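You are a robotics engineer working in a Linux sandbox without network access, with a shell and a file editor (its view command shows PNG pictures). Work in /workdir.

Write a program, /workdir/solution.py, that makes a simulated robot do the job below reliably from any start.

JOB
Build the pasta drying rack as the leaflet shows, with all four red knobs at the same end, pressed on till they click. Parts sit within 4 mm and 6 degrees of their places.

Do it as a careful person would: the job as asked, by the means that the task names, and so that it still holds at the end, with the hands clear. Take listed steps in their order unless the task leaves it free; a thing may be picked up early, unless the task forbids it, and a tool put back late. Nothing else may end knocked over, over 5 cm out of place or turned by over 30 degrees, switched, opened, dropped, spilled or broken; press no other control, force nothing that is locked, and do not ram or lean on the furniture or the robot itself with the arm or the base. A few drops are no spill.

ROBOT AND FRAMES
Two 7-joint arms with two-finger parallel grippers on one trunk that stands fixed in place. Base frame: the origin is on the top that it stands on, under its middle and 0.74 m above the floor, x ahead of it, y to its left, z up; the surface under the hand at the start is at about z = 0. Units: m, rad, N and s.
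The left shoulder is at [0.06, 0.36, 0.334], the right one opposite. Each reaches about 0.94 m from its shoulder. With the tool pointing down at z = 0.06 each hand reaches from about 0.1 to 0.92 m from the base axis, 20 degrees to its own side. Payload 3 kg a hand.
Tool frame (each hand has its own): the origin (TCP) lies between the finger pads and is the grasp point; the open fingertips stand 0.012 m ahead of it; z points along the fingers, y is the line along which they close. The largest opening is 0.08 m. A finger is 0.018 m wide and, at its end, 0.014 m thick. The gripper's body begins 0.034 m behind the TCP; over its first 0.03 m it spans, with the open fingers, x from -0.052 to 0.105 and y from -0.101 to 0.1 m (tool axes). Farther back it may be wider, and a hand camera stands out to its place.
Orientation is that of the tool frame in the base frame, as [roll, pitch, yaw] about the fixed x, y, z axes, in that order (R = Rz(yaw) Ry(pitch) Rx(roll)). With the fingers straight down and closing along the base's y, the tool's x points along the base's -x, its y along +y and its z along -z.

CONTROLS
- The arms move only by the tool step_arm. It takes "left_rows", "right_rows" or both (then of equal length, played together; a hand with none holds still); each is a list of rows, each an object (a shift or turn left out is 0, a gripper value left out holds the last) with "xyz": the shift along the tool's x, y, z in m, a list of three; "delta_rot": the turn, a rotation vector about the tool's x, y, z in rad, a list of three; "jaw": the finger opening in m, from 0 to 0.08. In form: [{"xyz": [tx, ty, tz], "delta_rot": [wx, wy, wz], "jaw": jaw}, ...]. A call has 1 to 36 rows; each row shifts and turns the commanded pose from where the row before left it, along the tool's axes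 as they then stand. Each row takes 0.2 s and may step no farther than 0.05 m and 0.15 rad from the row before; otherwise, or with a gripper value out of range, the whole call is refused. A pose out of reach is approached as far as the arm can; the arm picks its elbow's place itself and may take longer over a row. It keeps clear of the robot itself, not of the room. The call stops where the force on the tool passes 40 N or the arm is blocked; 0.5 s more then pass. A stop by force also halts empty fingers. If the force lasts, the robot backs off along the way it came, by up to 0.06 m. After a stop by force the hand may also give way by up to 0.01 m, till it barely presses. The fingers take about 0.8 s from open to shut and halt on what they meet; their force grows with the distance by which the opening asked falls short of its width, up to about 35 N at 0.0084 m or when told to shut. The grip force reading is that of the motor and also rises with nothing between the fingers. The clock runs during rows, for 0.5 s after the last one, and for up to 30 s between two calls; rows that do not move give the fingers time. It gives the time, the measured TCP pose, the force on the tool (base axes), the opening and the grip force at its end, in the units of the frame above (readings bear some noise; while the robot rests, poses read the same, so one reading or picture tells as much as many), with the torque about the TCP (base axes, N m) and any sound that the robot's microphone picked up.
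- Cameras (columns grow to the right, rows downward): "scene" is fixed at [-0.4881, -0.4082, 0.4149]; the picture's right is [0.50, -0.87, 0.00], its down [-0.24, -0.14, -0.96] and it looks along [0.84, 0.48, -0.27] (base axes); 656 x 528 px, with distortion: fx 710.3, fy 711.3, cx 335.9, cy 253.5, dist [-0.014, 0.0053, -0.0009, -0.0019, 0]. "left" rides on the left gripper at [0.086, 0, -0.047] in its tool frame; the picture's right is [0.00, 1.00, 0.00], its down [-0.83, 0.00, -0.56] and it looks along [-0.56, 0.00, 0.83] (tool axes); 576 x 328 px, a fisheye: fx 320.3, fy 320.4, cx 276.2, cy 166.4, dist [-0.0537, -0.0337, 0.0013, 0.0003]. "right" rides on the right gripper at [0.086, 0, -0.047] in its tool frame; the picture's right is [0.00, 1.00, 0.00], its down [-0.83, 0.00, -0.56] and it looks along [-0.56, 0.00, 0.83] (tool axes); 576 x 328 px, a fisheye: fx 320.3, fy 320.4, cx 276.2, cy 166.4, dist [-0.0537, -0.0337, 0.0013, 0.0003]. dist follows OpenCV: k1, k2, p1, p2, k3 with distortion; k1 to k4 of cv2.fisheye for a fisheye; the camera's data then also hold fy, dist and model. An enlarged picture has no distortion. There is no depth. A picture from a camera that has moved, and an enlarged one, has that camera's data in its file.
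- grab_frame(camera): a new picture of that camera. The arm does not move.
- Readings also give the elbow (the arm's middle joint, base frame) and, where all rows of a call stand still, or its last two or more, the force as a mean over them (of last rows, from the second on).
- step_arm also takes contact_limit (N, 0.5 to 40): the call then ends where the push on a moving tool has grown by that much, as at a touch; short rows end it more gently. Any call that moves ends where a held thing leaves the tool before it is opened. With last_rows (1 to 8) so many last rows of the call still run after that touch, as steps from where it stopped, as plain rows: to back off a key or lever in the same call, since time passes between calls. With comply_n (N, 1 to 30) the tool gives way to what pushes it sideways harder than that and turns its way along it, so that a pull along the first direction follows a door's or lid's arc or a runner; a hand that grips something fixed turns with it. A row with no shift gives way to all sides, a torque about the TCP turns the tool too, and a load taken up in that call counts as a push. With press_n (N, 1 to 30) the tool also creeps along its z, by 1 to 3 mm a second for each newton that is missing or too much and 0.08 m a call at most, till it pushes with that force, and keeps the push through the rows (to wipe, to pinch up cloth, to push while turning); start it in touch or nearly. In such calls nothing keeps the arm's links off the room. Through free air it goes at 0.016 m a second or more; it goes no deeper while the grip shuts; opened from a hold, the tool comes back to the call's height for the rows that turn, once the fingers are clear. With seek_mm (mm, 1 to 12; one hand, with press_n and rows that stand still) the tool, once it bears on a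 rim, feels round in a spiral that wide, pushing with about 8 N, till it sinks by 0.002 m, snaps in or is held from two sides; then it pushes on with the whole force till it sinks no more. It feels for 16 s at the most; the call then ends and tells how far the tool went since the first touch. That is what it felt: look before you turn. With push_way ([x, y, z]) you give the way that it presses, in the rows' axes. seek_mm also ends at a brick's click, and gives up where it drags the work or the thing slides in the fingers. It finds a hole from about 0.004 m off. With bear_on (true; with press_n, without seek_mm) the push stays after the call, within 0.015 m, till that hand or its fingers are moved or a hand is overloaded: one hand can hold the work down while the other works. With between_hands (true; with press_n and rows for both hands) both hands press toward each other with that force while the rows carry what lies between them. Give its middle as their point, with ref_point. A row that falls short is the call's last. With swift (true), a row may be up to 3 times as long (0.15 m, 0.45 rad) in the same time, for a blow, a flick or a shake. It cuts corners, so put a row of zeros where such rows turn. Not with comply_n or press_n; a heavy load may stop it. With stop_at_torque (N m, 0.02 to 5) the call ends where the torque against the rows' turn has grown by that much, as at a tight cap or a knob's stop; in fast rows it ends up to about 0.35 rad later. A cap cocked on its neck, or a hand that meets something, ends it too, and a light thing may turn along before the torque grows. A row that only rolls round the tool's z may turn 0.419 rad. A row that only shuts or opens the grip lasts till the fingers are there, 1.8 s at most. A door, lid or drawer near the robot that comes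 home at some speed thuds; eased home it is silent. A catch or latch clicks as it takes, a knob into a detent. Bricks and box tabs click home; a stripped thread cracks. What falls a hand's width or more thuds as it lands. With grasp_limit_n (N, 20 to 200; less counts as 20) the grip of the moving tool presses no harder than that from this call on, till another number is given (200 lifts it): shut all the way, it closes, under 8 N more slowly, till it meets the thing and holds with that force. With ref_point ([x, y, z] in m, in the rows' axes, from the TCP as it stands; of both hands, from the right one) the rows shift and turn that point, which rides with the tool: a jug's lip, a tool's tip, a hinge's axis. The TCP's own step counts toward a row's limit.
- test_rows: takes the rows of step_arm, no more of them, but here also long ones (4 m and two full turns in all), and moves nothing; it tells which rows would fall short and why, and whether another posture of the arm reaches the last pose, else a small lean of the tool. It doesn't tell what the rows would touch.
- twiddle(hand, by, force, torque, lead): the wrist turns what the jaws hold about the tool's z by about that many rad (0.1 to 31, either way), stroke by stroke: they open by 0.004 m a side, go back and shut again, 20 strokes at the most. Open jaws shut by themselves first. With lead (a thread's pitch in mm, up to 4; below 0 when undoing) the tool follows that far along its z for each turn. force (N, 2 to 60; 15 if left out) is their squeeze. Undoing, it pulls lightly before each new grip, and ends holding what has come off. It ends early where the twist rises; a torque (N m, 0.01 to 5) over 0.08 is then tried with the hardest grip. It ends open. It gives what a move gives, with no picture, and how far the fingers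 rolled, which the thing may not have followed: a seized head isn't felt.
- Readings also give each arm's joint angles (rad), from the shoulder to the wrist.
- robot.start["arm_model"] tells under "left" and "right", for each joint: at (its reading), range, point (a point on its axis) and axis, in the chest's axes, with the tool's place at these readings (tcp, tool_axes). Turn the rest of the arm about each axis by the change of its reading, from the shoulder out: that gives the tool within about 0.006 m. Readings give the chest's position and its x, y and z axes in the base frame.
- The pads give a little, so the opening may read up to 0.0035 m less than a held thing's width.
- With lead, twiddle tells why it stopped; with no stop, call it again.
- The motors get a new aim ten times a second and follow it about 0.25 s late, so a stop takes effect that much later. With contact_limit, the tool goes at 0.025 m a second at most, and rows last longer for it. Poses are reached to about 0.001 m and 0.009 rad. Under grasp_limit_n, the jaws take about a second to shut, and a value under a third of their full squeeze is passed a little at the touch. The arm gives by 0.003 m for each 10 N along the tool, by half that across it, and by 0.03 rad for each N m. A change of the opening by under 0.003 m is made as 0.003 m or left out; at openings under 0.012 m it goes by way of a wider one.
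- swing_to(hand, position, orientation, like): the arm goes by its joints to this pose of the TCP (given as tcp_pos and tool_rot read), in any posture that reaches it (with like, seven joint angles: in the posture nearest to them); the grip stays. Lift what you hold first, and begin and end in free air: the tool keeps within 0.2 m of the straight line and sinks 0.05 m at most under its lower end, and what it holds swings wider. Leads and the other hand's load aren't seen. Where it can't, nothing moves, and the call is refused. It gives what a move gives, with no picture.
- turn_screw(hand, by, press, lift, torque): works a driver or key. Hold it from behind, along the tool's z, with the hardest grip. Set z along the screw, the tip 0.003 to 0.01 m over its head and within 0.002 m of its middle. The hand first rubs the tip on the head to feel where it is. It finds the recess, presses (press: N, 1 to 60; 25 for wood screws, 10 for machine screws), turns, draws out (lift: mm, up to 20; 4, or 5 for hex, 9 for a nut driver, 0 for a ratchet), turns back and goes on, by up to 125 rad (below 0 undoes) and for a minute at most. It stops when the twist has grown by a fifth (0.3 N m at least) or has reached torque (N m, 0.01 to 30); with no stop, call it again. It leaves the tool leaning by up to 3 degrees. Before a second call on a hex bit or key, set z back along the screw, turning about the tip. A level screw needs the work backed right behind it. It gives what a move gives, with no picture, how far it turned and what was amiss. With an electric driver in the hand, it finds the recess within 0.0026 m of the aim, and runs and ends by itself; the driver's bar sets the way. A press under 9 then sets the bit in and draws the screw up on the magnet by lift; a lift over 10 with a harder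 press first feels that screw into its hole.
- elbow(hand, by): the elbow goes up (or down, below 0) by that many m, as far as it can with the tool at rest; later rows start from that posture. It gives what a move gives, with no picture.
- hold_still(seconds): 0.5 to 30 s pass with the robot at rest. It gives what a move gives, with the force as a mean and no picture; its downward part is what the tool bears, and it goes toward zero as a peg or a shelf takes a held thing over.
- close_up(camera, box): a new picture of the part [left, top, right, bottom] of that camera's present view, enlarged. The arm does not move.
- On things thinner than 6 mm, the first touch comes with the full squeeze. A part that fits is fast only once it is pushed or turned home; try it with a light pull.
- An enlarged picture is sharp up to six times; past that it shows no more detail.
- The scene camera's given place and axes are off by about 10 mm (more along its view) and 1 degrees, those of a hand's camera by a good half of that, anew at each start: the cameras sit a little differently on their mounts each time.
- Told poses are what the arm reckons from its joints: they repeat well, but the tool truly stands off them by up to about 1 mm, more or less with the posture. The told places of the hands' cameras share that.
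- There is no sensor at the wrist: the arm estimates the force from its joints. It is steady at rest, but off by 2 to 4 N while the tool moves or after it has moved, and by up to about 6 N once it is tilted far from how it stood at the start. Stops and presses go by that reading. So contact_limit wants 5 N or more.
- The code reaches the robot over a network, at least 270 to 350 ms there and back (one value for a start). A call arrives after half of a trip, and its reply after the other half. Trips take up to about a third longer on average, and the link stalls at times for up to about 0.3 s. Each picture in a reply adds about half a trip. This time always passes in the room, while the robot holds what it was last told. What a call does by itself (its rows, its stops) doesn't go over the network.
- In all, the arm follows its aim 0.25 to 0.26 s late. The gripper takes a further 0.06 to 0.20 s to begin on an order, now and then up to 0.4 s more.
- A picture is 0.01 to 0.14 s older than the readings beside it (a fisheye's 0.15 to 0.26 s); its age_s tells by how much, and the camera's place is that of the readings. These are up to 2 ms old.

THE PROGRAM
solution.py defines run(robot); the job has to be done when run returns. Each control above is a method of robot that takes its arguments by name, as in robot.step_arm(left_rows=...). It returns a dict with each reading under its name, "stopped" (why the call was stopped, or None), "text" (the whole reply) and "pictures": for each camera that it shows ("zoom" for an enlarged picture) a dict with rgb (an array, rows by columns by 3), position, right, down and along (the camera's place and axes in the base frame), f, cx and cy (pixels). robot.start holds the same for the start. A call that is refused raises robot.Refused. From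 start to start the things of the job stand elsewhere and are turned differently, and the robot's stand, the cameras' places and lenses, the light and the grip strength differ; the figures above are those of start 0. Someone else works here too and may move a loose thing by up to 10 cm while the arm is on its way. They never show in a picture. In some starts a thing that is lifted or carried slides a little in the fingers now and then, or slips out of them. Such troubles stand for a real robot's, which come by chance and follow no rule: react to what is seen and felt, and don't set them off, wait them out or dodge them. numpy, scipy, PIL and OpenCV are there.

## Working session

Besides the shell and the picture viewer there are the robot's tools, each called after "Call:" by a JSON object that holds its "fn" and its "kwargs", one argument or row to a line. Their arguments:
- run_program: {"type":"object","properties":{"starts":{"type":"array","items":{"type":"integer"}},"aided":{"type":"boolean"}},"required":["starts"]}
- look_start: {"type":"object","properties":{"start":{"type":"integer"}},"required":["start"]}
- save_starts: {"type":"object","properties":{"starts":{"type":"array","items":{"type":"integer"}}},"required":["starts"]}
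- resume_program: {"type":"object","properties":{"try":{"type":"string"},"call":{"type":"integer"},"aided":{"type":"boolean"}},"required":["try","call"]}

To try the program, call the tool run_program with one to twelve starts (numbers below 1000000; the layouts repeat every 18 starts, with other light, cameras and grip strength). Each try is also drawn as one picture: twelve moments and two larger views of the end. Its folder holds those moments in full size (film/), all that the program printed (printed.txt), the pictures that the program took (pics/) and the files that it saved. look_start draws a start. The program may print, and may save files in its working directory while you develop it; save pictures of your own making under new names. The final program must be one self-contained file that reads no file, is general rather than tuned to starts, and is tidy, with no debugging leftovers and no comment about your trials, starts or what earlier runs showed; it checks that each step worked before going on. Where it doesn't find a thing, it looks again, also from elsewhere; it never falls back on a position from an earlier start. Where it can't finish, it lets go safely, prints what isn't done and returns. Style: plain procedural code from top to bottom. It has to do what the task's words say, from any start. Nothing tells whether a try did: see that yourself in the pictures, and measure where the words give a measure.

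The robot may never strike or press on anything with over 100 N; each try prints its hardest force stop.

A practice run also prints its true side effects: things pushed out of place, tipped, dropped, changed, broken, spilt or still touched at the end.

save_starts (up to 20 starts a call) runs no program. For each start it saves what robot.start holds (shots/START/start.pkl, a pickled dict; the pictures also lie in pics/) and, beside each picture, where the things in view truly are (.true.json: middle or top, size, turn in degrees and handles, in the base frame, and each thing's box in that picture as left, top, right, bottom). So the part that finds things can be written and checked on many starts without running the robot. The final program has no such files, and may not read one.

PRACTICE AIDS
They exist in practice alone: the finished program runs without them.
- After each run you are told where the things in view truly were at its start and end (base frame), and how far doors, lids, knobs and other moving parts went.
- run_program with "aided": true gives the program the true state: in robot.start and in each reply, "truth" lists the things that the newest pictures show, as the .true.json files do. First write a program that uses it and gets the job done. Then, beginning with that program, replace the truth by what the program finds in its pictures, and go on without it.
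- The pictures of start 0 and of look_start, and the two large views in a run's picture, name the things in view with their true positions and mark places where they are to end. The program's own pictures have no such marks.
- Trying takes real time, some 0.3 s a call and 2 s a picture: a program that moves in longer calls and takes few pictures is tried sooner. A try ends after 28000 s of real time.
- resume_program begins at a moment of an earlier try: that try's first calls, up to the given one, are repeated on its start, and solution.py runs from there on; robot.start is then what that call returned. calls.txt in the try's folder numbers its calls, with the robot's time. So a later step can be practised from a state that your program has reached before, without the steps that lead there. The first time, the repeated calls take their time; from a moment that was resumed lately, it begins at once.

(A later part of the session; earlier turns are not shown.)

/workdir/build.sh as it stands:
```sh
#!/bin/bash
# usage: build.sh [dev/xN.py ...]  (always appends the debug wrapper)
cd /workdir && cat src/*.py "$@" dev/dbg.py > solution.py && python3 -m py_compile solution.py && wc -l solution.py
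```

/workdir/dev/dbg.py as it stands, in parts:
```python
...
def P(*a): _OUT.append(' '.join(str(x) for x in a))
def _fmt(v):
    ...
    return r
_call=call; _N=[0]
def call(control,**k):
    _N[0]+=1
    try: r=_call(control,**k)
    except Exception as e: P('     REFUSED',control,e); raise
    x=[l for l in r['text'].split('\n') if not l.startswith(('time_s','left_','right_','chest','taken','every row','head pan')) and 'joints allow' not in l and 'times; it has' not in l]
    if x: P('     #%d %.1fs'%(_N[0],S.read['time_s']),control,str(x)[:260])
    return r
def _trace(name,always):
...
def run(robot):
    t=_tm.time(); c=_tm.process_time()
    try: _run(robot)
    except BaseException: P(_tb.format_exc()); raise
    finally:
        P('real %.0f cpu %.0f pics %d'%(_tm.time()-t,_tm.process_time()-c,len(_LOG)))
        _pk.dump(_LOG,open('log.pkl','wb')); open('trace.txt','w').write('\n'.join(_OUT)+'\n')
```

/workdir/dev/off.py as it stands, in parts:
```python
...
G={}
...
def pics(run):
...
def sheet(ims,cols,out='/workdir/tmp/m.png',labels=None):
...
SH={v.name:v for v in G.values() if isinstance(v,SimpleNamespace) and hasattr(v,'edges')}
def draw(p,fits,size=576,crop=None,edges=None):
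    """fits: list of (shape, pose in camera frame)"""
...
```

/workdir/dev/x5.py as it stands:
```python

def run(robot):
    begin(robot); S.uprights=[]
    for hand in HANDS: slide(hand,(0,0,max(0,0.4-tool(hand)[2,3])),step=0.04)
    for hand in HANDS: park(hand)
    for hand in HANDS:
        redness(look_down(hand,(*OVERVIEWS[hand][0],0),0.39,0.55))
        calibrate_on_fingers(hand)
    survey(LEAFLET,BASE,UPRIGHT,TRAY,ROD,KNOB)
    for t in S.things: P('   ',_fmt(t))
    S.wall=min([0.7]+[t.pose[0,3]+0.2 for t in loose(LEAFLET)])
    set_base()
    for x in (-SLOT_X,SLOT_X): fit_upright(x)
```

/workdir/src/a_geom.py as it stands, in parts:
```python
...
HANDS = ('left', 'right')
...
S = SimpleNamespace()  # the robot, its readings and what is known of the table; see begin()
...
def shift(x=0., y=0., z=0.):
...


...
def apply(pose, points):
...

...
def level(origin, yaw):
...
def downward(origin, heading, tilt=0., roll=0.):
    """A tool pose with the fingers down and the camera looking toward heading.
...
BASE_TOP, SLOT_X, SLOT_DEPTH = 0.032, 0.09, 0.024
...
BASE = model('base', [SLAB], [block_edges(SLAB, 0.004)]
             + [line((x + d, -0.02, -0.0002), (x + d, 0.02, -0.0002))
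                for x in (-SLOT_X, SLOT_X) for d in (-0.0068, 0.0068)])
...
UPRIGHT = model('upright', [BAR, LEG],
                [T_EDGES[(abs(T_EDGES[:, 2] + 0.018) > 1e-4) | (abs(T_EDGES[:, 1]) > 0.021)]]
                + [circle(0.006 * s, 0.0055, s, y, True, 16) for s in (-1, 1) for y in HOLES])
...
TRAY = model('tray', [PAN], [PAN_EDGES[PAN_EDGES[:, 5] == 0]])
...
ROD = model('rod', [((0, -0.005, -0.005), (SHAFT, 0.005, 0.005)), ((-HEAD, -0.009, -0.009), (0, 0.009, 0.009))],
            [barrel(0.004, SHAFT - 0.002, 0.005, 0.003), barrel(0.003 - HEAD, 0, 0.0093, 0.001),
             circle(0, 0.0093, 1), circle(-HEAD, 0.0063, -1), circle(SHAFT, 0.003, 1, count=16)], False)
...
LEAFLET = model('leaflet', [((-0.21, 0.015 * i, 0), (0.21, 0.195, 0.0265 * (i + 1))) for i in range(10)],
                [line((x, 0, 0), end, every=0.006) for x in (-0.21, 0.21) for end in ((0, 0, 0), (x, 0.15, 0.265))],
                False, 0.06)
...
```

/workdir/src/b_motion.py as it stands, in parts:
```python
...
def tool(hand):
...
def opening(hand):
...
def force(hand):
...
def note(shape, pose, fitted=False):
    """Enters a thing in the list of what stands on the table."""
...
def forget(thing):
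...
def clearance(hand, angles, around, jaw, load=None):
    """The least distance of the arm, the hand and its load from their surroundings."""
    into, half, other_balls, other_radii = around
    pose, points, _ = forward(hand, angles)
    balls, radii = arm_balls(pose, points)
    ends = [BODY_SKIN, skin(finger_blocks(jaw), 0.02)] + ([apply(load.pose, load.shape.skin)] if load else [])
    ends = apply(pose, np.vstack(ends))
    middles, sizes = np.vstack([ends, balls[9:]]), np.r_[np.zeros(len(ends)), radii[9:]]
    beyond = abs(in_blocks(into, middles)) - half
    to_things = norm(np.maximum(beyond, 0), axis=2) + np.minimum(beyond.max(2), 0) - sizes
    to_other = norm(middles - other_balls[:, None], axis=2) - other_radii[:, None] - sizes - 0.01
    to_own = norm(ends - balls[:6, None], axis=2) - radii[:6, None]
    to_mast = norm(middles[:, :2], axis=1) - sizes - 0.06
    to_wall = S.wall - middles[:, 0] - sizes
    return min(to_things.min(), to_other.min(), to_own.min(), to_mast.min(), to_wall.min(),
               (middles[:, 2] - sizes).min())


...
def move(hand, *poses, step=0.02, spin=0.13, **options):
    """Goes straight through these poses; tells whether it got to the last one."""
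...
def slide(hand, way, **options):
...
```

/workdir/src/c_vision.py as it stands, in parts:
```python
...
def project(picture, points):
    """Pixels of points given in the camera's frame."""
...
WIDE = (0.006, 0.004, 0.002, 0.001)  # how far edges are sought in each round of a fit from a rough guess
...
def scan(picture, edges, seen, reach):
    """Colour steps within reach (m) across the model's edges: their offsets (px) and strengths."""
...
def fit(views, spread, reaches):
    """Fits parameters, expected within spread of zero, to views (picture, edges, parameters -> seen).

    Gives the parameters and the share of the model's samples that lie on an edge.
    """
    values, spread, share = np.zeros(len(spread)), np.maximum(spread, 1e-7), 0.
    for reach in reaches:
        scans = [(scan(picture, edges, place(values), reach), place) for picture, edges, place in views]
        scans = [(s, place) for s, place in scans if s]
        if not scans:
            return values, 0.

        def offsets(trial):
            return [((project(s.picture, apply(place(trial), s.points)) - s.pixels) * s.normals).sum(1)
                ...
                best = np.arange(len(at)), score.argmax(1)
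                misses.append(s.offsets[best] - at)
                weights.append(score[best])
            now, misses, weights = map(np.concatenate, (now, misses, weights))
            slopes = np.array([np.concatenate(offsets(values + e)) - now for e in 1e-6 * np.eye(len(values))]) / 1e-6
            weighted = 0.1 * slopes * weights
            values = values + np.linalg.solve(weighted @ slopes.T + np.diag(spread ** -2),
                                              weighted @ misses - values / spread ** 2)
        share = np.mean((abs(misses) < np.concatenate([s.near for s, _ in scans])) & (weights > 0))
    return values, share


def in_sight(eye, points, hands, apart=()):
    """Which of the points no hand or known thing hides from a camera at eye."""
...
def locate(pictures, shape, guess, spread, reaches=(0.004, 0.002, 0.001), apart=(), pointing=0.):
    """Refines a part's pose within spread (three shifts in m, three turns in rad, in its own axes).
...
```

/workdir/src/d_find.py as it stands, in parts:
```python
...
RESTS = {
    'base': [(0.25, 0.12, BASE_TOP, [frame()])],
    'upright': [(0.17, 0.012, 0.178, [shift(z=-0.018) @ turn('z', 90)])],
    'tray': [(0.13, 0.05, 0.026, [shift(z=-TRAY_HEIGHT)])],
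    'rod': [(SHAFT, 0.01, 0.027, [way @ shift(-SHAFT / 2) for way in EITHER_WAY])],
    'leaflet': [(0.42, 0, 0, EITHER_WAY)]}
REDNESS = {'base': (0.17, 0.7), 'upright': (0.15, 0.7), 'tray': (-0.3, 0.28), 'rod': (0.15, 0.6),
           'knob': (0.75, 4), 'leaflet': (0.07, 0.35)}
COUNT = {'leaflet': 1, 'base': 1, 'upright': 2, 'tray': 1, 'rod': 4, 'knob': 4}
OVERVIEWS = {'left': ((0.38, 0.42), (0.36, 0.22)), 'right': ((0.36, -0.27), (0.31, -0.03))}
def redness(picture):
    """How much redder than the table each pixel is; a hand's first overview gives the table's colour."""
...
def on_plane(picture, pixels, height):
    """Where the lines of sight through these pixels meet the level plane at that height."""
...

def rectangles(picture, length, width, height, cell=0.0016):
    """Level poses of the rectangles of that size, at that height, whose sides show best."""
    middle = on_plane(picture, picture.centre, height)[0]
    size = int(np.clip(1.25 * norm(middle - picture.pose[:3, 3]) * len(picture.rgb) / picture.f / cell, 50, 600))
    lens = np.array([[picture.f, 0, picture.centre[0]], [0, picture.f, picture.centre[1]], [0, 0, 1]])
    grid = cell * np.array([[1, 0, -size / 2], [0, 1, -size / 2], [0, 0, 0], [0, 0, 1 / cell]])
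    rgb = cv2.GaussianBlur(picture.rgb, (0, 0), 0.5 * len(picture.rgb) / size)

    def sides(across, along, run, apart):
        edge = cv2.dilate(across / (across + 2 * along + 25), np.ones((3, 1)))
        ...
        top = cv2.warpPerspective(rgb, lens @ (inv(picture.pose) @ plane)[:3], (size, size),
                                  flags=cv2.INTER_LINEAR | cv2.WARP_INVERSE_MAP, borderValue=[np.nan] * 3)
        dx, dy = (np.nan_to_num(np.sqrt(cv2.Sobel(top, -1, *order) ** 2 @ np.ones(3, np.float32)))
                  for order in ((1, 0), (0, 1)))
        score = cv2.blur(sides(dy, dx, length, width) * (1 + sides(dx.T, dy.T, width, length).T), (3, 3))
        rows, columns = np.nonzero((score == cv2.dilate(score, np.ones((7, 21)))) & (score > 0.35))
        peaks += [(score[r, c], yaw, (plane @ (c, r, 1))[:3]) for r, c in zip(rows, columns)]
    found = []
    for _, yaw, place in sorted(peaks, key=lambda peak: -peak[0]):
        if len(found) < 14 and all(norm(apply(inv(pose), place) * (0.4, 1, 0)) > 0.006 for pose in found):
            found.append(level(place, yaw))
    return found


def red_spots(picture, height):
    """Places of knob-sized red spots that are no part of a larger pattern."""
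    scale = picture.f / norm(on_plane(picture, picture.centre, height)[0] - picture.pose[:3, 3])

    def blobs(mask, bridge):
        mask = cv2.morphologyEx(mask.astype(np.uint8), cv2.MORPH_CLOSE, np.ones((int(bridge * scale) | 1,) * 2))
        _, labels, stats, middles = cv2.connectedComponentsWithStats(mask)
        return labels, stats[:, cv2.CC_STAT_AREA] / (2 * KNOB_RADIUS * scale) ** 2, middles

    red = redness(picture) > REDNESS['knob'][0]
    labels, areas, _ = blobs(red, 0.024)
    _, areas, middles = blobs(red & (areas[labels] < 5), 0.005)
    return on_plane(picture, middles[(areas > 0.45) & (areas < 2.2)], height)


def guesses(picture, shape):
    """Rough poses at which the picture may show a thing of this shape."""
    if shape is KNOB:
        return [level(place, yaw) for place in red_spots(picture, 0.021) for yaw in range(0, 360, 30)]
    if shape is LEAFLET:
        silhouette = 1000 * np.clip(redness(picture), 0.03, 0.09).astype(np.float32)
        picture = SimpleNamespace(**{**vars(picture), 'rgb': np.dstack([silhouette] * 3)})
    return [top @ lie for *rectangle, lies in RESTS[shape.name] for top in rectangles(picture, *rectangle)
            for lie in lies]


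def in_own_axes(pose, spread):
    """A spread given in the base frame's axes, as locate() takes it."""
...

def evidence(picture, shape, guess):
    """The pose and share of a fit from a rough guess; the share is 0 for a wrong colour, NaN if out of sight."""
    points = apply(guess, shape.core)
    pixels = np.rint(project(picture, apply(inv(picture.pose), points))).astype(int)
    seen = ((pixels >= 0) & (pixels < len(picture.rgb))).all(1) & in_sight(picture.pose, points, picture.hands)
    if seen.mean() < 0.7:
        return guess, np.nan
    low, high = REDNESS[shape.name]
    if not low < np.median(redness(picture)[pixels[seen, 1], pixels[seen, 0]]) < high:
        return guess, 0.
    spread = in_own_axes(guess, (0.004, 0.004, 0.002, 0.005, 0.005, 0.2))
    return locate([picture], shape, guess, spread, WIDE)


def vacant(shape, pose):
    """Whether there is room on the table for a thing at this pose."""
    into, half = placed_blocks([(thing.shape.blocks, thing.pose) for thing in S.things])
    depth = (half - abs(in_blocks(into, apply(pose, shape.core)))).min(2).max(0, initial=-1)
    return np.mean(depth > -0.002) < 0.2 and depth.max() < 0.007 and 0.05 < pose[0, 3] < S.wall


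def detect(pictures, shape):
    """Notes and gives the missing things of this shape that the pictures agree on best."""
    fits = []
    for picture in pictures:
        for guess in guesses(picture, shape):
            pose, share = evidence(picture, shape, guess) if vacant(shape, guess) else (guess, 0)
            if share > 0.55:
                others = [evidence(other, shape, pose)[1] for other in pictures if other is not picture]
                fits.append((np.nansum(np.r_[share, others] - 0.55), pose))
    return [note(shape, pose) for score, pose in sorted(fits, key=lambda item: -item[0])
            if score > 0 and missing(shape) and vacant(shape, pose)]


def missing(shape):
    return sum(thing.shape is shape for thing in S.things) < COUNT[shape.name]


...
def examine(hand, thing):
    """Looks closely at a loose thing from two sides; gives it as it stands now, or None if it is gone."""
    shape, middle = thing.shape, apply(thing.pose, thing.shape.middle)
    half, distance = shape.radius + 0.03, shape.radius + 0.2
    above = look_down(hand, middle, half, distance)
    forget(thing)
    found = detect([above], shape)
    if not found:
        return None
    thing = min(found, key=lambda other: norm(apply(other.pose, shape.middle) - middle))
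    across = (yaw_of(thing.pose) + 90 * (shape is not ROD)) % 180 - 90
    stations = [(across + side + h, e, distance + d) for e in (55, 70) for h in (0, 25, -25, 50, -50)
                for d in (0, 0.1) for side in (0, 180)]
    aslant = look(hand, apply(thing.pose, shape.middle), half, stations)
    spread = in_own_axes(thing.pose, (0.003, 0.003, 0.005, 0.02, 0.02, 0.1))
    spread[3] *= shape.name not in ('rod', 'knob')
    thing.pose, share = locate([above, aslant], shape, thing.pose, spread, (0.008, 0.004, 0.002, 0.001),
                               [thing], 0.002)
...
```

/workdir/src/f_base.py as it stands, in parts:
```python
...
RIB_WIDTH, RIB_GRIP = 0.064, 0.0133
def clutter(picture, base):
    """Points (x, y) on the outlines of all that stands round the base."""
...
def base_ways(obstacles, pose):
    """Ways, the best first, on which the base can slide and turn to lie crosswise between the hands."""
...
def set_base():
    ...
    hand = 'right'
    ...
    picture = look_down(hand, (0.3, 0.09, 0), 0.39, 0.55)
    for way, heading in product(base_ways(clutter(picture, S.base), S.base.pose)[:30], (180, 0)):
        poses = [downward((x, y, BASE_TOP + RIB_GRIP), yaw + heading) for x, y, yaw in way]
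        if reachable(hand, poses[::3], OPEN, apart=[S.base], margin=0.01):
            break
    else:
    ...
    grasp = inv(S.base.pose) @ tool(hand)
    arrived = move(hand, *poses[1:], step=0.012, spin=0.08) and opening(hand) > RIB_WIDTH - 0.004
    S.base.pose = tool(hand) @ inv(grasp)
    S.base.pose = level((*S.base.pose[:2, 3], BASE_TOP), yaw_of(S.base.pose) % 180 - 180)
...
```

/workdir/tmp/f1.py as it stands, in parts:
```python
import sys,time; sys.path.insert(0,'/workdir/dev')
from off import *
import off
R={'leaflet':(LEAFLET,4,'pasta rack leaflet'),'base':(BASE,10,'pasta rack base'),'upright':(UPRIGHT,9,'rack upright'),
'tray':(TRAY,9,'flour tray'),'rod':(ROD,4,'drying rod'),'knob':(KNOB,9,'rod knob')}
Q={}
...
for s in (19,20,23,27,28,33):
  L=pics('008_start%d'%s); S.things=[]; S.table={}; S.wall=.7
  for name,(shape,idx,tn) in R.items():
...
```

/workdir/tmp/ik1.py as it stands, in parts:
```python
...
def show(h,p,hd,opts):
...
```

```bash
cd /workdir && cat > tmp/f6.py <<'EOF'
import sys,time; sys.path.insert(0,'/workdir/dev')
from off import *
import inspect
src=open('/workdir/src/d_find.py').read()
r=src[src.index('def rectangles'):src.index('def red_spots')].replace('for _, yaw, place','for sc, yaw, place').replace('found.append(level(place, yaw))','found.append(level(place, yaw)); SC.append(sc)')
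SC=[]; G['SC']=SC; exec(r,G)
R={'leaflet':(LEAFLET,'pasta rack leaflet'),'base':(BASE,'pasta rack base'),'upright':(UPRIGHT,'rack upright'),'tray':(TRAY,'flour tray'),'rod':(ROD,'drying rod')}
rows={n:[] for n in R}
for s in (19,20,23,27,28,33):
  L=pics('008_start%d'%s); S.things=[]; S.table={}; S.wall=.7
  for name,(shape,tn) in R.items():
    tr=np.array([t['centre'] for i in (4,9,10) for t in L[i].truth if t['name']==tn])
    for i in (4,9,10):
      p=L[i]; SC.clear(); gs=guesses(p,shape); k=len(gs)//max(1,len(SC))
      for j,g in enumerate(gs):
        if not vacant(shape,g): continue
        pose,q=evidence(p,shape,g)
        if not q>0.5: continue
        it=note(shape,pose); e=shape.edges[in_sight(p.pose,apply(pose,shape.edges[:,:3]),p.hands)]; forget(it)
        sc=scan(p,e,inv(p.pose)@pose,.001)
        st=(sc.strength*(abs(sc.offsets)<sc.near[:,None])).max(1); ok=st>0
        w=1/(abs(sc.normals@sc.normals.T)>0.8).sum(1)
        err=1e3*norm(tr-apply(pose,shape.middle),axis=1).min()
        good=err<5 and (name!='rod' or pose[1,0]<0)
        rows[name].append((good,s,i,err,SC[j//k],q,(ok*w).sum()/w.sum(),(st*w).sum()/w.sum()))
pickle.dump(rows,open('/workdir/tmp/rows.pkl','wb'))
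for n,r in rows.items():
    r=np.array(r); T=r[r[:,0]==1]; F=r[r[:,0]==0]
    print(n,len(T),len(F))
    f=lambda a:a[:,4]*a[:,6]
    print(' T',' | '.join('%d/%d %d r%.2f q%.2f b%.2f s%.2f'%tuple(x[1:]) for x in T[np.argsort(f(T))[:7]]))
    print(' F',' | '.join('%d/%d %d r%.2f q%.2f b%.2f s%.2f'%tuple(x[1:]) for x in F[np.argsort(-f(F))[:7]]))
EOF
python3 tmp/f6.py
```

```text
leaflet 6 13
 T 23/4 2 r1.03 q0.90 b0.67 s0.55 | 20/4 3 r1.01 q0.82 b0.68 s0.57 | 28/4 2 r1.01 q0.97 b0.97 s0.81 | 27/4 3 r1.00 q0.99 b0.98 s0.76 | 33/4 2 r1.00 q0.99 b1.00 s0.82 | 19/4 1 r1.03 q0.99 b0.97 s0.74
 F 23/9 1005 r0.55 q1.00 b1.00 s0.62 | 23/9 1016 r0.55 q0.97 b0.97 s0.61 | 23/9 1000 r0.55 q0.95 b0.95 s0.60 | 23/9 1011 r0.55 q0.95 b0.95 s0.60 | 20/4 191 r1.01 q0.54 b0.44 s0.35 | 33/4 35 r0.86 q0.61 b0.49 s0.39 | 33/10 201 r0.70 q0.63 b0.59 s0.43
base 15 65
 T 23/10 3 r0.73 q0.71 b0.73 s0.48 | 27/10 4 r0.81 q0.66 b0.71 s0.48 | 33/9 4 r0.92 q0.70 b0.73 s0.53 | 28/10 3 r0.88 q0.88 b0.86 s0.71 | 23/4 2 r1.38 q0.90 b0.62 s0.46 | 19/9 3 r1.02 q0.99 b0.99 s0.82 | 19/4 3 r1.21 q0.93 b0.94 s0.75
 F 27/10 28 r1.12 q0.70 b0.61 s0.42 | 33/4 420 r1.15 q0.62 b0.60 s0.42 | 20/9 6 r0.99 q0.57 b0.64 s0.50 | 28/4 327 r1.14 q0.59 b0.54 s0.35 | 28/9 332 r0.94 q0.60 b0.65 s0.31 | 23/4 356 r1.19 q0.60 b0.51 s0.33 | 20/4 388 r1.11 q0.56 b0.55 s0.44
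upright 13 36
 T 19/9 4 r0.94 q0.78 b0.47 s0.36 | 19/9 1 r1.34 q0.83 b0.64 s0.49 | 23/9 2 r1.37 q0.83 b0.66 s0.50 | 23/9 1 r1.46 q0.77 b0.65 s0.51 | 19/9 1 r1.47 q0.76 b0.68 s0.46 | 28/9 1 r1.48 q0.79 b0.70 s0.53 | 20/9 2 r1.37 q0.79 b0.78 s0.57
 F 23/10 331 r1.20 q0.68 b0.71 s0.40 | 27/10 326 r1.01 q0.65 b0.65 s0.43 | 23/10 326 r1.20 q0.59 b0.54 s0.35 | 28/10 329 r1.13 q0.82 b0.56 s0.45 | 27/9 17 r0.92 q0.59 b0.67 s0.45 | 20/10 413 r0.97 q0.56 b0.58 s0.42 | 28/9 28 r0.85 q0.53 b0.65 s0.42
tray 10 35
 T 27/10 1 r1.31 q0.80 b0.82 s0.61 | 23/10 0 r1.25 q0.86 b0.88 s0.67 | 28/9 1 r1.44 q0.71 b0.77 s0.63 | 19/10 2 r1.36 q0.86 b0.87 s0.68 | 23/9 1 r1.41 q0.92 b0.93 s0.75 | 20/9 2 r1.35 q0.99 b0.98 s0.81 | 33/9 1 r1.34 q0.99 b0.98 s0.85
 F 28/4 365 r1.24 q0.79 b0.78 s0.59 | 20/10 446 r1.33 q0.65 b0.71 s0.58 | 33/10 429 r1.26 q0.70 b0.73 s0.56 | 20/10 424 r1.35 q0.63 b0.67 s0.56 | 28/4 366 r1.28 q0.63 b0.70 s0.58 | 28/4 386 r1.21 q0.73 b0.70 s0.53 | 33/10 404 r1.29 q0.60 b0.65 s0.55
rod 35 232
 T 27/10 1 r1.07 q0.81 b0.47 s0.35 | 19/4 1 r1.17 q0.73 b0.49 s0.34 | 19/4 1 r1.02 q0.68 b0.57 s0.38 | 27/4 1 r1.15 q0.78 b0.55 s0.37 | 27/10 0 r1.13 q0.74 b0.56 s0.44 | 27/10 0 r1.09 q0.84 b0.59 s0.46 | 19/4 1 r1.12 q0.73 b0.60 s0.42
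 F 33/10 16 r1.21 q0.80 b0.64 s0.42 | 33/4 13 r1.29 q0.71 b0.55 s0.39 | 33/4 16 r1.23 q0.78 b0.56 s0.39 | 33/4 17 r1.22 q0.75 b0.56 s0.41 | 33/10 15 r1.20 q0.78 b0.57 s0.41 | 20/4 15 r1.19 q0.73 b0.56 s0.40 | 33/10 15 r1.17 q0.78 b0.56 s0.40
```

```bash
cd /workdir && python3 - <<'EOF'
p='src/c_vision.py'; s=open(p).read()
s=s.replace('''        share = np.mean((abs(misses) < np.concatenate([s.near for s, _ in scans])) & (weights > 0))
    return values, share
''','''    on_edge = (abs(misses) < np.concatenate([s.near for s, _ in scans])) & (weights > 0)
    rarity = np.concatenate([1 / (abs(s.normals @ s.normals.T) > 0.8).sum(1) for s, _ in scans])
    return values, (on_edge.mean() + on_edge @ rarity / max(rarity.sum(), 2 * len(scans))) / 2
''').replace("values, spread, share = np.zeros(len(spread)), np.maximum(spread, 1e-7), 0.","values, spread = np.zeros(len(spread)), np.maximum(spread, 1e-7)")
s=s.replace("the share of the model's samples that lie on an edge.","the share of the model that lies on edges, in which rare directions count more.")
open(p,'w').write(s)
p='src/d_find.py'; s=open(p).read()
old=s[s.index("def evidence("):s.index("def vacant(")]
s=s.replace(old,'''def looks_like(picture, shape, pose):
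    """Whether most of a thing at this pose would be in sight, and its colour shows there."""
    points = apply(pose, shape.core)
    pixels = np.rint(project(picture, apply(inv(picture.pose), points))).astype(int)
    seen = ((pixels >= 0) & (pixels < len(picture.rgb))).all(1) & in_sight(picture.pose, points, picture.hands)
    low, high = REDNESS[shape.name]
    return seen.mean() > 0.6 and low < np.median(redness(picture)[pixels[seen, 1], pixels[seen, 0]]) < high


''')
old=s[s.index("def detect("):s.index("def missing(")]
s=s.replace(old,'''def detect(pictures, shape):
    """Notes and gives the missing things of this shape, as far as the pictures show them."""
    fits = []
    for picture in pictures:
        for score, guess in guesses(picture, shape):
            if vacant(shape, guess) and looks_like(picture, shape, guess):
                spread = in_own_axes(guess, (0.004, 0.004, 0.002, 0.005, 0.005, 0.2))
                pose, share = locate([picture], shape, guess, spread, WIDE)
                fits.append((score * share, pose))
    return [note(shape, pose) for score, pose in sorted(fits, key=lambda item: -item[0])
            if score > LEAST_SCORE[shape.name] and missing(shape) and vacant(shape, pose)]


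''')
s=s.replace("COUNT = {","LEAST_SCORE = {'base': 0.85, 'upright': 0.8, 'tray': 0.8, 'rod': 0.55, 'knob': 0.5, 'leaflet': 0.6}\nCOUNT = {")
s=s.replace('''    for _, yaw, place in sorted(peaks, key=lambda peak: -peak[0]):
        if len(found) < 14 and all(norm(apply(inv(pose), place) * (0.4, 1, 0)) > 0.006 for pose in found):
            found.append(level(place, yaw))''','''    for score, yaw, place in sorted(peaks, key=lambda peak: -peak[0]):
        if len(found) < 14 and all(norm(apply(inv(pose), place) * (0.4, 1, 0)) > 0.006 for _, pose in found):
            found.append((score, level(place, yaw)))''').replace('"""Level poses of the rectangles','"""Scores and level poses of the rectangles')
s=s.replace("[level(place, yaw) for place in red_spots","[(1, level(place, yaw)) for place in red_spots").replace('''    return [top @ lie for *rectangle, lies in RESTS[shape.name] for top in rectangles(picture, *rectangle)
            for lie in lies]''','''    return [(score, top @ lie) for *rectangle, lies in RESTS[shape.name]
            for score, top in rectangles(picture, *rectangle) for lie in lies]''').replace('"""Rough poses at','"""Scores and rough poses at')
open(p,'w').write(s)
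EOF
python3 tmp/f1.py | grep -v '^tray\|^base'; ./build.sh dev/x5.py
```

```text
leaflet 19 4.8s 1:0.98
leaflet 20 4.6s 3:0.75
leaflet 23 4.5s 2:0.78
leaflet 27 4.7s 3:0.98
leaflet 28 4.7s 2:0.97
leaflet 33 4.8s 2:0.99
upright 19 2.8s 1:0.72 1:0.74
upright 20 2.9s 2:0.90 2:0.79
upright 23 2.5s 2:0.77 1:0.72
upright 27 2.9s 1:0.99 0:0.77
upright 28 3.0s 1:0.91 1:0.75
upright 33 2.4s 0:0.91 0:0.85
rod 19 4.6s 1:0.72 1:0.69 1:0.61 1:0.62
rod 20 4.6s 0:0.76 0:0.76 2:0.80 2:0.71
rod 23 4.3s 1:0.75 1:0.77 0:0.68 0:0.63
rod 27 4.4s 1:0.71 0:0.72 1:0.67 0:0.70
rod 28 4.5s 0:0.79 1:0.75 0:0.70 1:0.70
rod 33 4.8s 1:0.85 1:0.86 1:0.81 0:0.72
knob 19 1.3s 1:0.87 0:0.86 1:0.80 1:0.79
knob 20 1.4s 2:0.91 272:0.90 3:0.84 3:0.84
knob 23 1.4s 2:0.89 1:0.87 1:0.85 1:0.85
knob 27 1.4s 1:0.93 1:0.86 1:0.85 1:0.80
knob 28 1.4s 0:0.84 0:0.80 0:0.79 0:0.75
knob 33 1.8s 0:0.92 0:0.91 0:0.91 0:0.86
1119 solution.py
```

```bash
cd /workdir && python3 - <<'EOF'
p='src/d_find.py'; s=open(p).read()
s=s.replace('''    return on_plane(picture, middles[(areas > 0.45) & (areas < 2.2)], height)''','''    inside = np.minimum(middles, len(red) - middles).min(1) > 0.035 * scale
    return on_plane(picture, middles[inside & (areas > 0.45) & (areas < 2.2)], height)''').replace("shape.radius + 0.03,","shape.radius + 0.04,")
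open(p,'w').write(s)
EOF
./build.sh dev/x5.py
cat > dev/show.py <<'EOF'
# usage: show.py run cols size pic [pic...]   (c suffix crops to the fitted things, r = raw)
import sys; sys.path.insert(0,'/workdir/dev')
from off import *
cols,size=int(sys.argv[1]),int(sys.argv[2]); ims=[]; lab=[]
for a in sys.argv[3:]:
    if '_' in a: run=a; L=pics(run); continue
    p=L[int(a.rstrip('cr'))]
    last={}
    for f in p.fits: last[f[0]]=f
    F=[(SH[f[0]],f[1]) for f in last.values() if f[0] in SH]
    S.things=[]
    for n,pose,fit_ in p.things:
        if not any(sh.name==n and norm((p.pose@s-pose)[:3,3])<.02 for sh,s in F): note(SH[n],pose,fit_)
    ims.append(draw(p,[] if 'r' in a else F,size,1.3 if 'c' in a and F else None))
    lab.append('%s/%d %s %s'%(run.split('start')[1],p.n,p.by[-3],' '.join('%.2f'%f[2] for f in last.values())))
sheet(ims,cols,labels=lab)
EOF
```

```text
1120 solution.py
```

Call:
{"fn": "run_program", "kwargs": {
  "starts": [19,20,28],
  "aided": true
}}

```text
start 19: the program crashed; ended at 125 s after 53 calls; force stops 1, the hardest at 40 N; side effects: none; picture: runs/009_start19/film.png
truly, at the start (base frame, m): pasta rack base middle [0.352, 0.095, 0.019], turned -175.0 degrees; flour tray middle [0.425, -0.042, 0.018], turned 167.0 degrees; rack upright middle [0.389, -0.209, 0.094], turned -73.0 degrees; rack upright middle [0.407, -0.272, 0.094], turned -73.0 degrees; drying rod middle [0.237, 0.499, 0.027], turned 157.0 degrees; drying rod middle [0.284, 0.479, 0.027], turned 157.0 degrees; drying rod middle [0.33, 0.46, 0.027], turned 157.0 degrees; drying rod middle [0.376, 0.44, 0.027], turned -23.0 degrees; rod knob middle [0.266, -0.094, 0.021], turned 16.0 degrees; rod knob middle [0.283, -0.152, 0.021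], turned 16.0 degrees; rod knob middle [0.323, -0.077, 0.021], turned 16.0 degrees; rod knob middle [0.34, -0.135, 0.021], turned 16.0 degrees; pasta rack leaflet middle [0.596, 0.356, 0.133], turned -90.0 degrees; upright board middle [0.376, -0.166, 0.015], turned -73.0 degrees; rod board middle [0.307, 0.47, 0.014], turned -113.0 degrees
truly, at the end (base frame, m): pasta rack base middle [0.37, 0.149, 0.019], turned -90.0 degrees; flour tray middle [0.425, -0.042, 0.018], turned 167.0 degrees; rack upright middle [0.389, -0.209, 0.094], turned -73.0 degrees; drying rod middle [0.237, 0.499, 0.027], turned 157.0 degrees; drying rod middle [0.284, 0.479, 0.027], turned 157.0 degrees; drying rod middle [0.33, 0.46, 0.027], turned 157.0 degrees; drying rod middle [0.376, 0.44, 0.027], turned -23.0 degrees; rod knob middle [0.266, -0.094, 0.021], turned 16.0 degrees; rod knob middle [0.283, -0.152, 0.021], turned 16.0 degrees; rod knob middle [0.323, -0.077, 0.021], turned 16.0 degrees; rod knob middle [0.34, -0.135, 0.021], turned 16.0 degrees; pasta rack leaflet middle [0.596, 0.356, 0.133], turned -90.0 degrees; upright board middle [0.376, -0.166, 0.015], turned -73.0 degrees; rod board middle [0.307, 0.47, 0.014], turned -113.0 degrees
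Traceback (most recent call last):
  File "solution.py", line 1116, in run
    try: _run(robot)
         ~~~~^^^^^^^
  File "solution.py", line 1065, in run
    set_base()
    ~~~~~~~~^^
  File "solution.py", line 1106, in g
    r=f(*a,**k)
  File "solution.py", line 994, in set_base
    require(arrived, 'the base did not follow the hand')
    ~~~~~~~^^^^^^^^^^^^^^^^^^^^^^^^^^^^^^^^^^^^^^^^^^^^^
  File "solution.py", line 32, in require
    raise Setback(trouble)
<run_path>.Setback: the base did not follow the hand

start 20: the program crashed; ended at 114 s after 53 calls; force stops 2, the hardest at 40 N; side effects: none; picture: runs/009_start20/film.png
truly, at the start (base frame, m): pasta rack base middle [0.237, -0.005, 0.019], turned 51.0 degrees; flour tray middle [0.393, -0.261, 0.018], turned -94.0 degrees; rack upright middle [0.315, -0.362, 0.094], turned -94.0 degrees; rack upright middle [0.31, -0.427, 0.094], turned -94.0 degrees; drying rod middle [0.242, 0.364, 0.027], turned 168.0 degrees; drying rod middle [0.291, 0.354, 0.027], turned 168.0 degrees; drying rod middle [0.34, 0.343, 0.027], turned 168.0 degrees; drying rod middle [0.389, 0.332, 0.027], turned -12.0 degrees; rod knob middle [0.242, -0.211, 0.021], turned -5.0 degrees; rod knob middle [0.237, -0.271, 0.021], turned -5.0 degrees; rod knob middle [0.301, -0.216, 0.021], turned -5.0 degrees; rod knob middle [0.297, -0.276, 0.021], turned -5.0 degrees; pasta rack leaflet middle [0.582, 0.263, 0.133], turned -88.0 degrees; upright board middle [0.319, -0.318, 0.015], turned -94.0 degrees; gingham napkin middle [0.326, -0.618, 0.021], its own corners [[0.291, -0.567, 0.0], [0.237, -0.638, 0.0], [0.437, -0.716, 0.0], [0.397, -0.549, 0.0]], 32% lying open
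truly, at the end (base frame, m): pasta rack base middle [0.239, 0.019, 0.019], turned 53.0 degrees; flour tray middle [0.393, -0.261, 0.018], turned -94.0 degrees; rack upright middle [0.315, -0.362, 0.094], turned -94.0 degrees; rack upright middle [0.31, -0.427, 0.094], turned -94.0 degrees; drying rod middle [0.242, 0.364, 0.027], turned 168.0 degrees; drying rod middle [0.291, 0.354, 0.027], turned 168.0 degrees; drying rod middle [0.34, 0.343, 0.027], turned 168.0 degrees; drying rod middle [0.389, 0.332, 0.027], turned -12.0 degrees; rod knob middle [0.242, -0.211, 0.021], turned -5.0 degrees; rod knob middle [0.237, -0.271, 0.021], turned -5.0 degrees; rod knob middle [0.301, -0.216, 0.021], turned -5.0 degrees; rod knob middle [0.297, -0.276, 0.021], turned -5.0 degrees; rod board middle [0.315, 0.348, 0.014], turned -102.0 degrees; upright board middle [0.319, -0.318, 0.015], turned -94.0 degrees; pasta rack leaflet middle [0.582, 0.263, 0.133], turned -88.0 degrees
Traceback (most recent call last):
  File "solution.py", line 1116, in run
    try: _run(robot)
         ~~~~^^^^^^^
  File "solution.py", line 1065, in run
    set_base()
    ~~~~~~~~^^
  File "solution.py", line 1106, in g
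    r=f(*a,**k)
  File "solution.py", line 994, in set_base
    require(arrived, 'the base did not follow the hand')
    ~~~~~~~^^^^^^^^^^^^^^^^^^^^^^^^^^^^^^^^^^^^^^^^^^^^^
  File "solution.py", line 32, in require
    raise Setback(trouble)
<run_path>.Setback: the base did not follow the hand

start 28: the program crashed; ended at 104 s after 44 calls; force stops 0; side effects: none; picture: runs/009_start28/film.png
truly, at the start (base frame, m): pasta rack base middle [0.136, 0.159, 0.019], turned 180.0 degrees; flour tray middle [0.354, -0.048, 0.018], turned -121.0 degrees; rack upright middle [0.271, -0.214, 0.094], turned -89.0 degrees; rack upright middle [0.272, -0.279, 0.094], turned -89.0 degrees; drying rod middle [0.194, 0.472, 0.027], turned -175.0 degrees; drying rod middle [0.244, 0.477, 0.027], turned -175.0 degrees; drying rod middle [0.295, 0.481, 0.027], turned -175.0 degrees; drying rod middle [0.344, 0.485, 0.027], turned 5.0 degrees; rod knob middle [0.183, -0.071, 0.021], turned 1.0 degrees; rod knob middle [0.184, -0.131, 0.021], turned 1.0 degrees; rod knob middle [0.243, -0.07, 0.021], turned 1.0 degrees; rod knob middle [0.244, -0.13, 0.021], turned 1.0 degrees; pasta rack leaflet middle [0.553, 0.433, 0.133], turned -90.0 degrees; rod board middle [0.269, 0.479, 0.014], turned -85.0 degrees
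truly, at the end (base frame, m): pasta rack base middle [0.136, 0.159, 0.019], turned 180.0 degrees; flour tray middle [0.354, -0.048, 0.018], turned -121.0 degrees; rack upright middle [0.271, -0.214, 0.094], turned -89.0 degrees; rack upright middle [0.272, -0.279, 0.094], turned -89.0 degrees; drying rod middle [0.194, 0.472, 0.027], turned -175.0 degrees; drying rod middle [0.244, 0.477, 0.027], turned -175.0 degrees; drying rod middle [0.295, 0.481, 0.027], turned -175.0 degrees; drying rod middle [0.344, 0.485, 0.027], turned 5.0 degrees; rod knob middle [0.183, -0.071, 0.021], turned 1.0 degrees; rod knob middle [0.184, -0.131, 0.021], turned 1.0 degrees; rod knob middle [0.243, -0.07, 0.021], turned 1.0 degrees; rod knob middle [0.244, -0.13, 0.021], turned 1.0 degrees; pasta rack leaflet middle [0.553, 0.433, 0.133], turned -90.0 degrees; rod board middle [0.269, 0.479, 0.014], turned -85.0 degrees
Traceback (most recent call last):
  File "solution.py", line 1116, in run
    try: _run(robot)
         ~~~~^^^^^^^
  File "solution.py", line 1065, in run
    set_base()
    ~~~~~~~~^^
  File "solution.py", line 1106, in g
    r=f(*a,**k)
  File "solution.py", line 986, in set_base
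    raise Setback('there is no room to turn the base')
<run_path>.Setback: there is no room to turn the base
```

```bash
cd /workdir && for s in 19 20 28; do grep -v '^  File\|^    [a-z~]*[(=: ]\|~~\|Traceback' runs/009_start$s/trace.txt | cut -c1-330 | grep -v 'rodT\|knobT'; echo; done
```

```text
  #13 19.9s calibrate_on_fingers [left] -> True
  #22 30.6s calibrate_on_fingers [right] -> True
#22 30.6s > survey [leaflet,base,upright,tray,rod,knob]
  #37 55.1s survey  -> None
    leafletT[497.5, 354.6, 1.5][0.1, -0.0, -90.4]
    baseT[351.7, 95.8, 32.3][-0.0, -0.0, 4.8]
    uprightT[388.3, -209.1, 160.3][-0.0, -0.0, 106.5]
    uprightT[406.3, -272.3, 159.8][0.0, 0.3, 106.6]
    trayT[424.8, -42.2, 9.7][0.0, -0.0, 166.8]
#37 55.1s > set_base []
#37 55.1s > examine [right,baseT[351.7, 95.8, 32.3][-0.0, -0.0, 4.8]]
  #41 92.2s examine  -> baseT[351.5, 95.7, 32.2][-0.1, 0.0, 4.8]
  #51 121.1s move [right,T[370.0, 150.0, 45.3][-180.0, 0.0, -90.0]] -> False
    set_base()
<run_path>.Setback: the base did not follow the hand

real 174 cpu 41 pics 16

  #14 19.6s calibrate_on_fingers [left] -> True
  #23 30.9s calibrate_on_fingers [right] -> True
#23 30.9s > survey [leaflet,base,upright,tray,rod,knob]
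  #38 55.1s survey  -> None
    leafletT[486.9, 260.5, 2.5][0.1, 0.0, -88.3]
    baseT[238.2, -3.6, 31.0][0.0, 0.0, 51.2]
    uprightT[311.6, -427.6, 159.8][0.1, -0.0, -94.6]
    uprightT[316.8, -362.8, 160.0][0.0, -0.1, -94.6]
    trayT[395.3, -261.6, 9.7][-0.0, 0.0, 85.5]
#38 55.1s > set_base []
#38 55.1s > examine [right,baseT[238.2, -3.6, 31.0][0.0, 0.0, 51.2]]
  #42 91.5s examine  -> baseT[237.9, -4.5, 32.0][-0.0, -0.2, 51.1]
  #51 110.9s move [right,T[370.0, 25.0, 45.3][-180.0, 0.0, -90.0]] -> False
    set_base()
<run_path>.Setback: the base did not follow the hand

real 161 cpu 42 pics 16

  #13 19.8s calibrate_on_fingers [left] -> True
  #22 30.4s calibrate_on_fingers [right] -> True
#22 30.4s > survey [leaflet,base,upright,tray,rod,knob]
  #37 53.8s survey  -> None
    leafletT[456.9, 432.6, 1.8][0.1, -0.0, -90.0]
    baseT[134.3, 158.2, 31.6][-0.0, -0.0, -0.2]
    uprightT[270.3, -214.8, 160.3][0.1, 0.0, 91.1]
    uprightT[270.7, -279.4, 159.8][0.0, 0.1, 91.1]
    trayT[352.9, -48.5, 9.6][-0.0, 0.0, 59.1]
#37 53.8s > set_base []
#37 53.8s > examine [right,baseT[134.3, 158.2, 31.6][-0.0, -0.0, -0.2]]
  #42 96.7s examine  -> baseT[135.0, 159.0, 31.9][-0.0, -0.1, -0.2]
    set_base()
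<run_path>.Setback: there is no room to turn the base

real 148 cpu 42 pics 15
```

View /workdir/runs/009_start20/film.png

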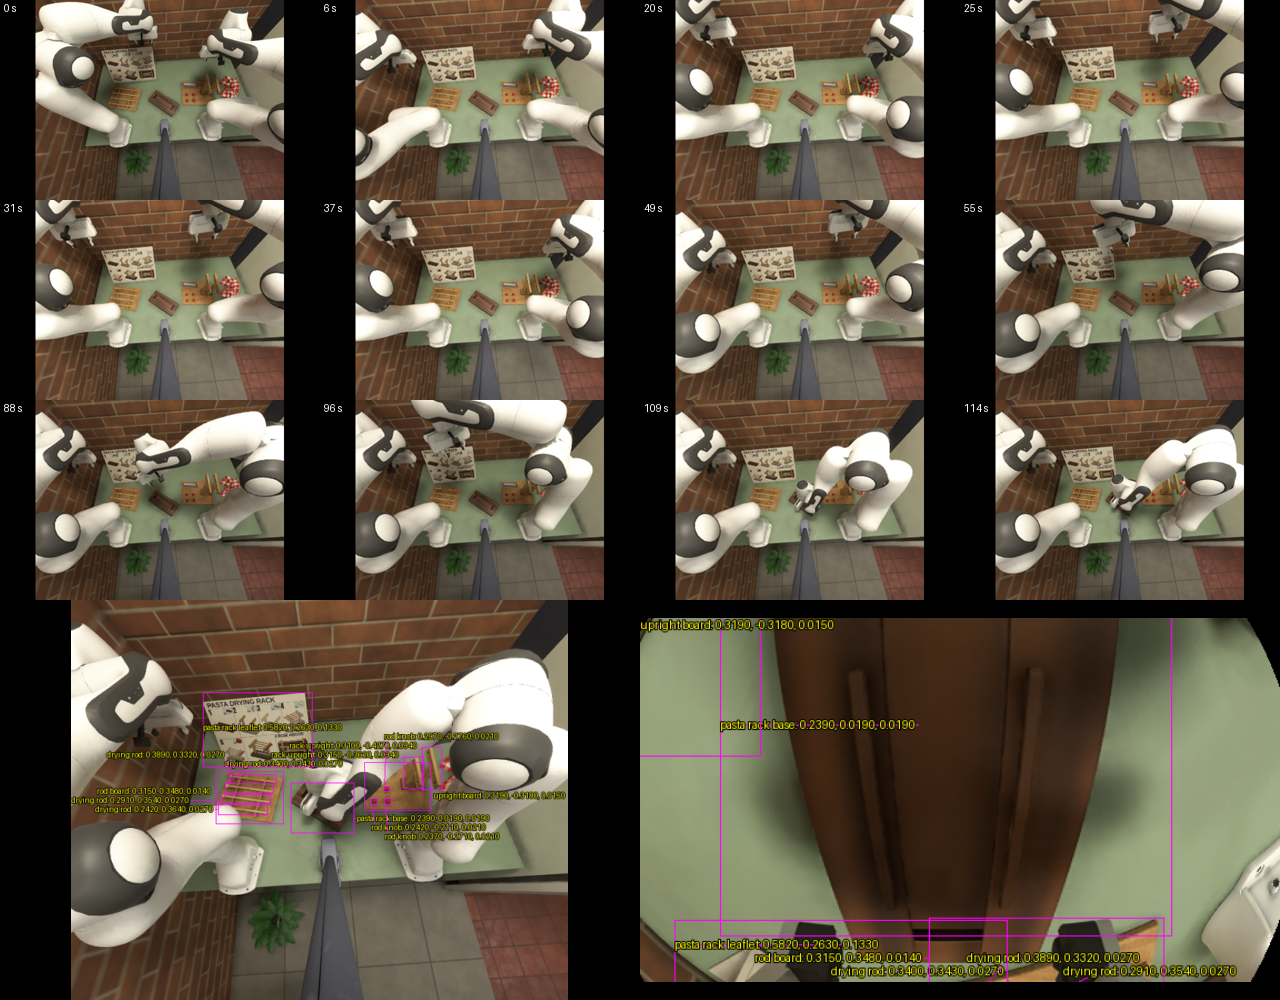

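```bash
cd /workdir && for s in 19 20; do grep '^     #\|locate' runs/009_start$s/trace.txt | cut -c1-330; tail -8 runs/009_start$s/calls.txt | cut -c1-400; echo; done
```

```text
     locate base [12, 13] T[351.5, 95.7, 32.2][-0.1, 0.0, 4.8] d [ 0.  -0.1 -0.1 -1.5  0.6  0.5] q 0.99
     locate base [15] T[351.3, 95.9, 32.3][-0.1, -0.1, 4.9] d [-0.2  0.2  0.1  0.1 -1.7  1. ] q 0.99
     #51 121.1s step_arm ['stops so far: 1, the hardest at 40 N', 'stopped in row 15 (right hand): the force on the tool passed its limit at 40 N (the readings are from after the stop); the commanded pose is now the measured one']
     #52 123.3s step_arm ['stops so far: 1, the hardest at 40 N']
     #53 125.1s step_arm ['stops so far: 1, the hardest at 40 N']
46 102.1 s close_up
47 103.5 s step_arm
48 105.8 s step_arm
49 107.5 s step_arm
50 116.3 s step_arm
51 121.1 s step_arm
52 123.3 s step_arm
53 125.1 s step_arm

     locate base [12, 13] T[237.9, -4.5, 32.0][-0.0, -0.2, 51.1] d [-0.2  0.3  0.1  0.1 -3.2 -0.5] q 0.98
     locate base [15] T[237.8, -4.3, 31.8][-0.0, -0.2, 51.1] d [ 0.   0.2 -0.2 -0.1  0.3  0.3] q 1.00
     #51 110.9s step_arm ['stops so far: 1, the hardest at 40 N', 'stopped in row 6 (right hand): the force on the tool passed its limit at 40 N (the readings are from after the stop); the commanded pose is now the measured one']
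     #52 111.9s step_arm ['stops so far: 2, the hardest at 40 N', 'stopped in row 1 (right hand): the force on the tool passed its limit at 40 N (the readings are from after the stop); the commanded pose is now the measured one']
     #53 113.8s step_arm ['stops so far: 2, the hardest at 40 N']
46 102.8 s step_arm
47 103.2 s close_up
48 104.7 s step_arm
49 106.9 s step_arm
50 108.9 s step_arm
51 110.9 s step_arm
52 111.9 s step_arm
53 113.8 s step_arm
```

```bash
cd /workdir && python3 - <<'EOF'
p='dev/dbg.py'; s=open(p).read()
s=s.replace("'head pan'))","'head pan','stops so far'))")
s=s.replace("""    if x: P('     #%d %.1fs'%(_N[0],S.read['time_s']),control,str(x)[:260])
""","""    x=[l.replace(' (the readings are from after the stop)','').replace('; the commanded pose is now the measured one','') for l in x]
    hs=[h for h in HANDS if h+'_rows' in k or k.get('hand')==h]
    if x or any(norm(force(h))>_FLIM[0] for h in hs): P('     #%d %.1fs'%(_N[0],S.read['time_s']),control,str(x)[:260] if x else '',*['%s F%s M%s p%s w%.1f'%(h[0],force(h),np.round(S.read[h+'_moment'],2).tolist(),_fmt(tool(h)[:3,3]),1e3*opening(h)) for h in hs])
""").replace("_call=call; _N=[0]","_call=call; _N=[0]; _FLIM=[9]")
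s=s.replace("    except BaseException: P(_tb.format_exc()); raise\n","    except Setback as e: P('SETBACK',e,[f.name for f in _tb.extract_tb(e.__traceback__) if f.name!='g'][2:])\n    except Exception: P(_tb.format_exc()[-900:])\n")
open(p,'w').write(s)
p='src/b_motion.py'; s=open(p).read()
s=s.replace("- sizes - 0.06","- sizes - 0.035"); open(p,'w').write(s)
p='src/f_base.py'; s=open(p).read()
s=s.replace('''    for way, heading in product(base_ways(clutter(picture, S.base), S.base.pose)[:30], (180, 0)):
        poses = [downward((x, y, BASE_TOP + RIB_GRIP), yaw + heading) for x, y, yaw in way]
''','''    ways = base_ways(clutter(picture, S.base), S.base.pose)
    for way, along, heading in product(ways[:20], (0, 0.04, -0.04), (180, 0)):
        poses = [level((x, y, BASE_TOP), yaw) @ downward((along, 0, RIB_GRIP), heading) for x, y, yaw in way]
''')
s=s.replace('''    arrived = move(hand, *poses[1:], step=0.012, spin=0.08) and opening(hand) > RIB_WIDTH - 0.004
''','''    _FLIM[0]=0
    for i in range(6): slide(hand,(0,0,0.001))
    arrived=True
    for i in range(1,len(poses),6):
        arrived = arrived and move(hand, *[shift(z=0.006) @ pose for pose in poses[i:i+6]], step=0.012, spin=0.08)
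    slide(hand,(0,0,-0.006),step=0.002)
    _FLIM[0]=9
''')
open(p,'w').write(s)
EOF
./build.sh dev/x5.py
cat > tr.sh <<'EOF'
#!/bin/bash
# usage: tr.sh RUN [from-pattern]
for d in /workdir/runs/$1*; do echo "== $(basename $d)"; sed -n "/${2:-set_base}/,\$p" $d/trace.txt | sed 's/  */ /g; s/\[ /[/g; s/, /,/g' | cut -c1-${3:-260}; done
EOF
chmod +x tr.sh
```

```text
1130 solution.py
```

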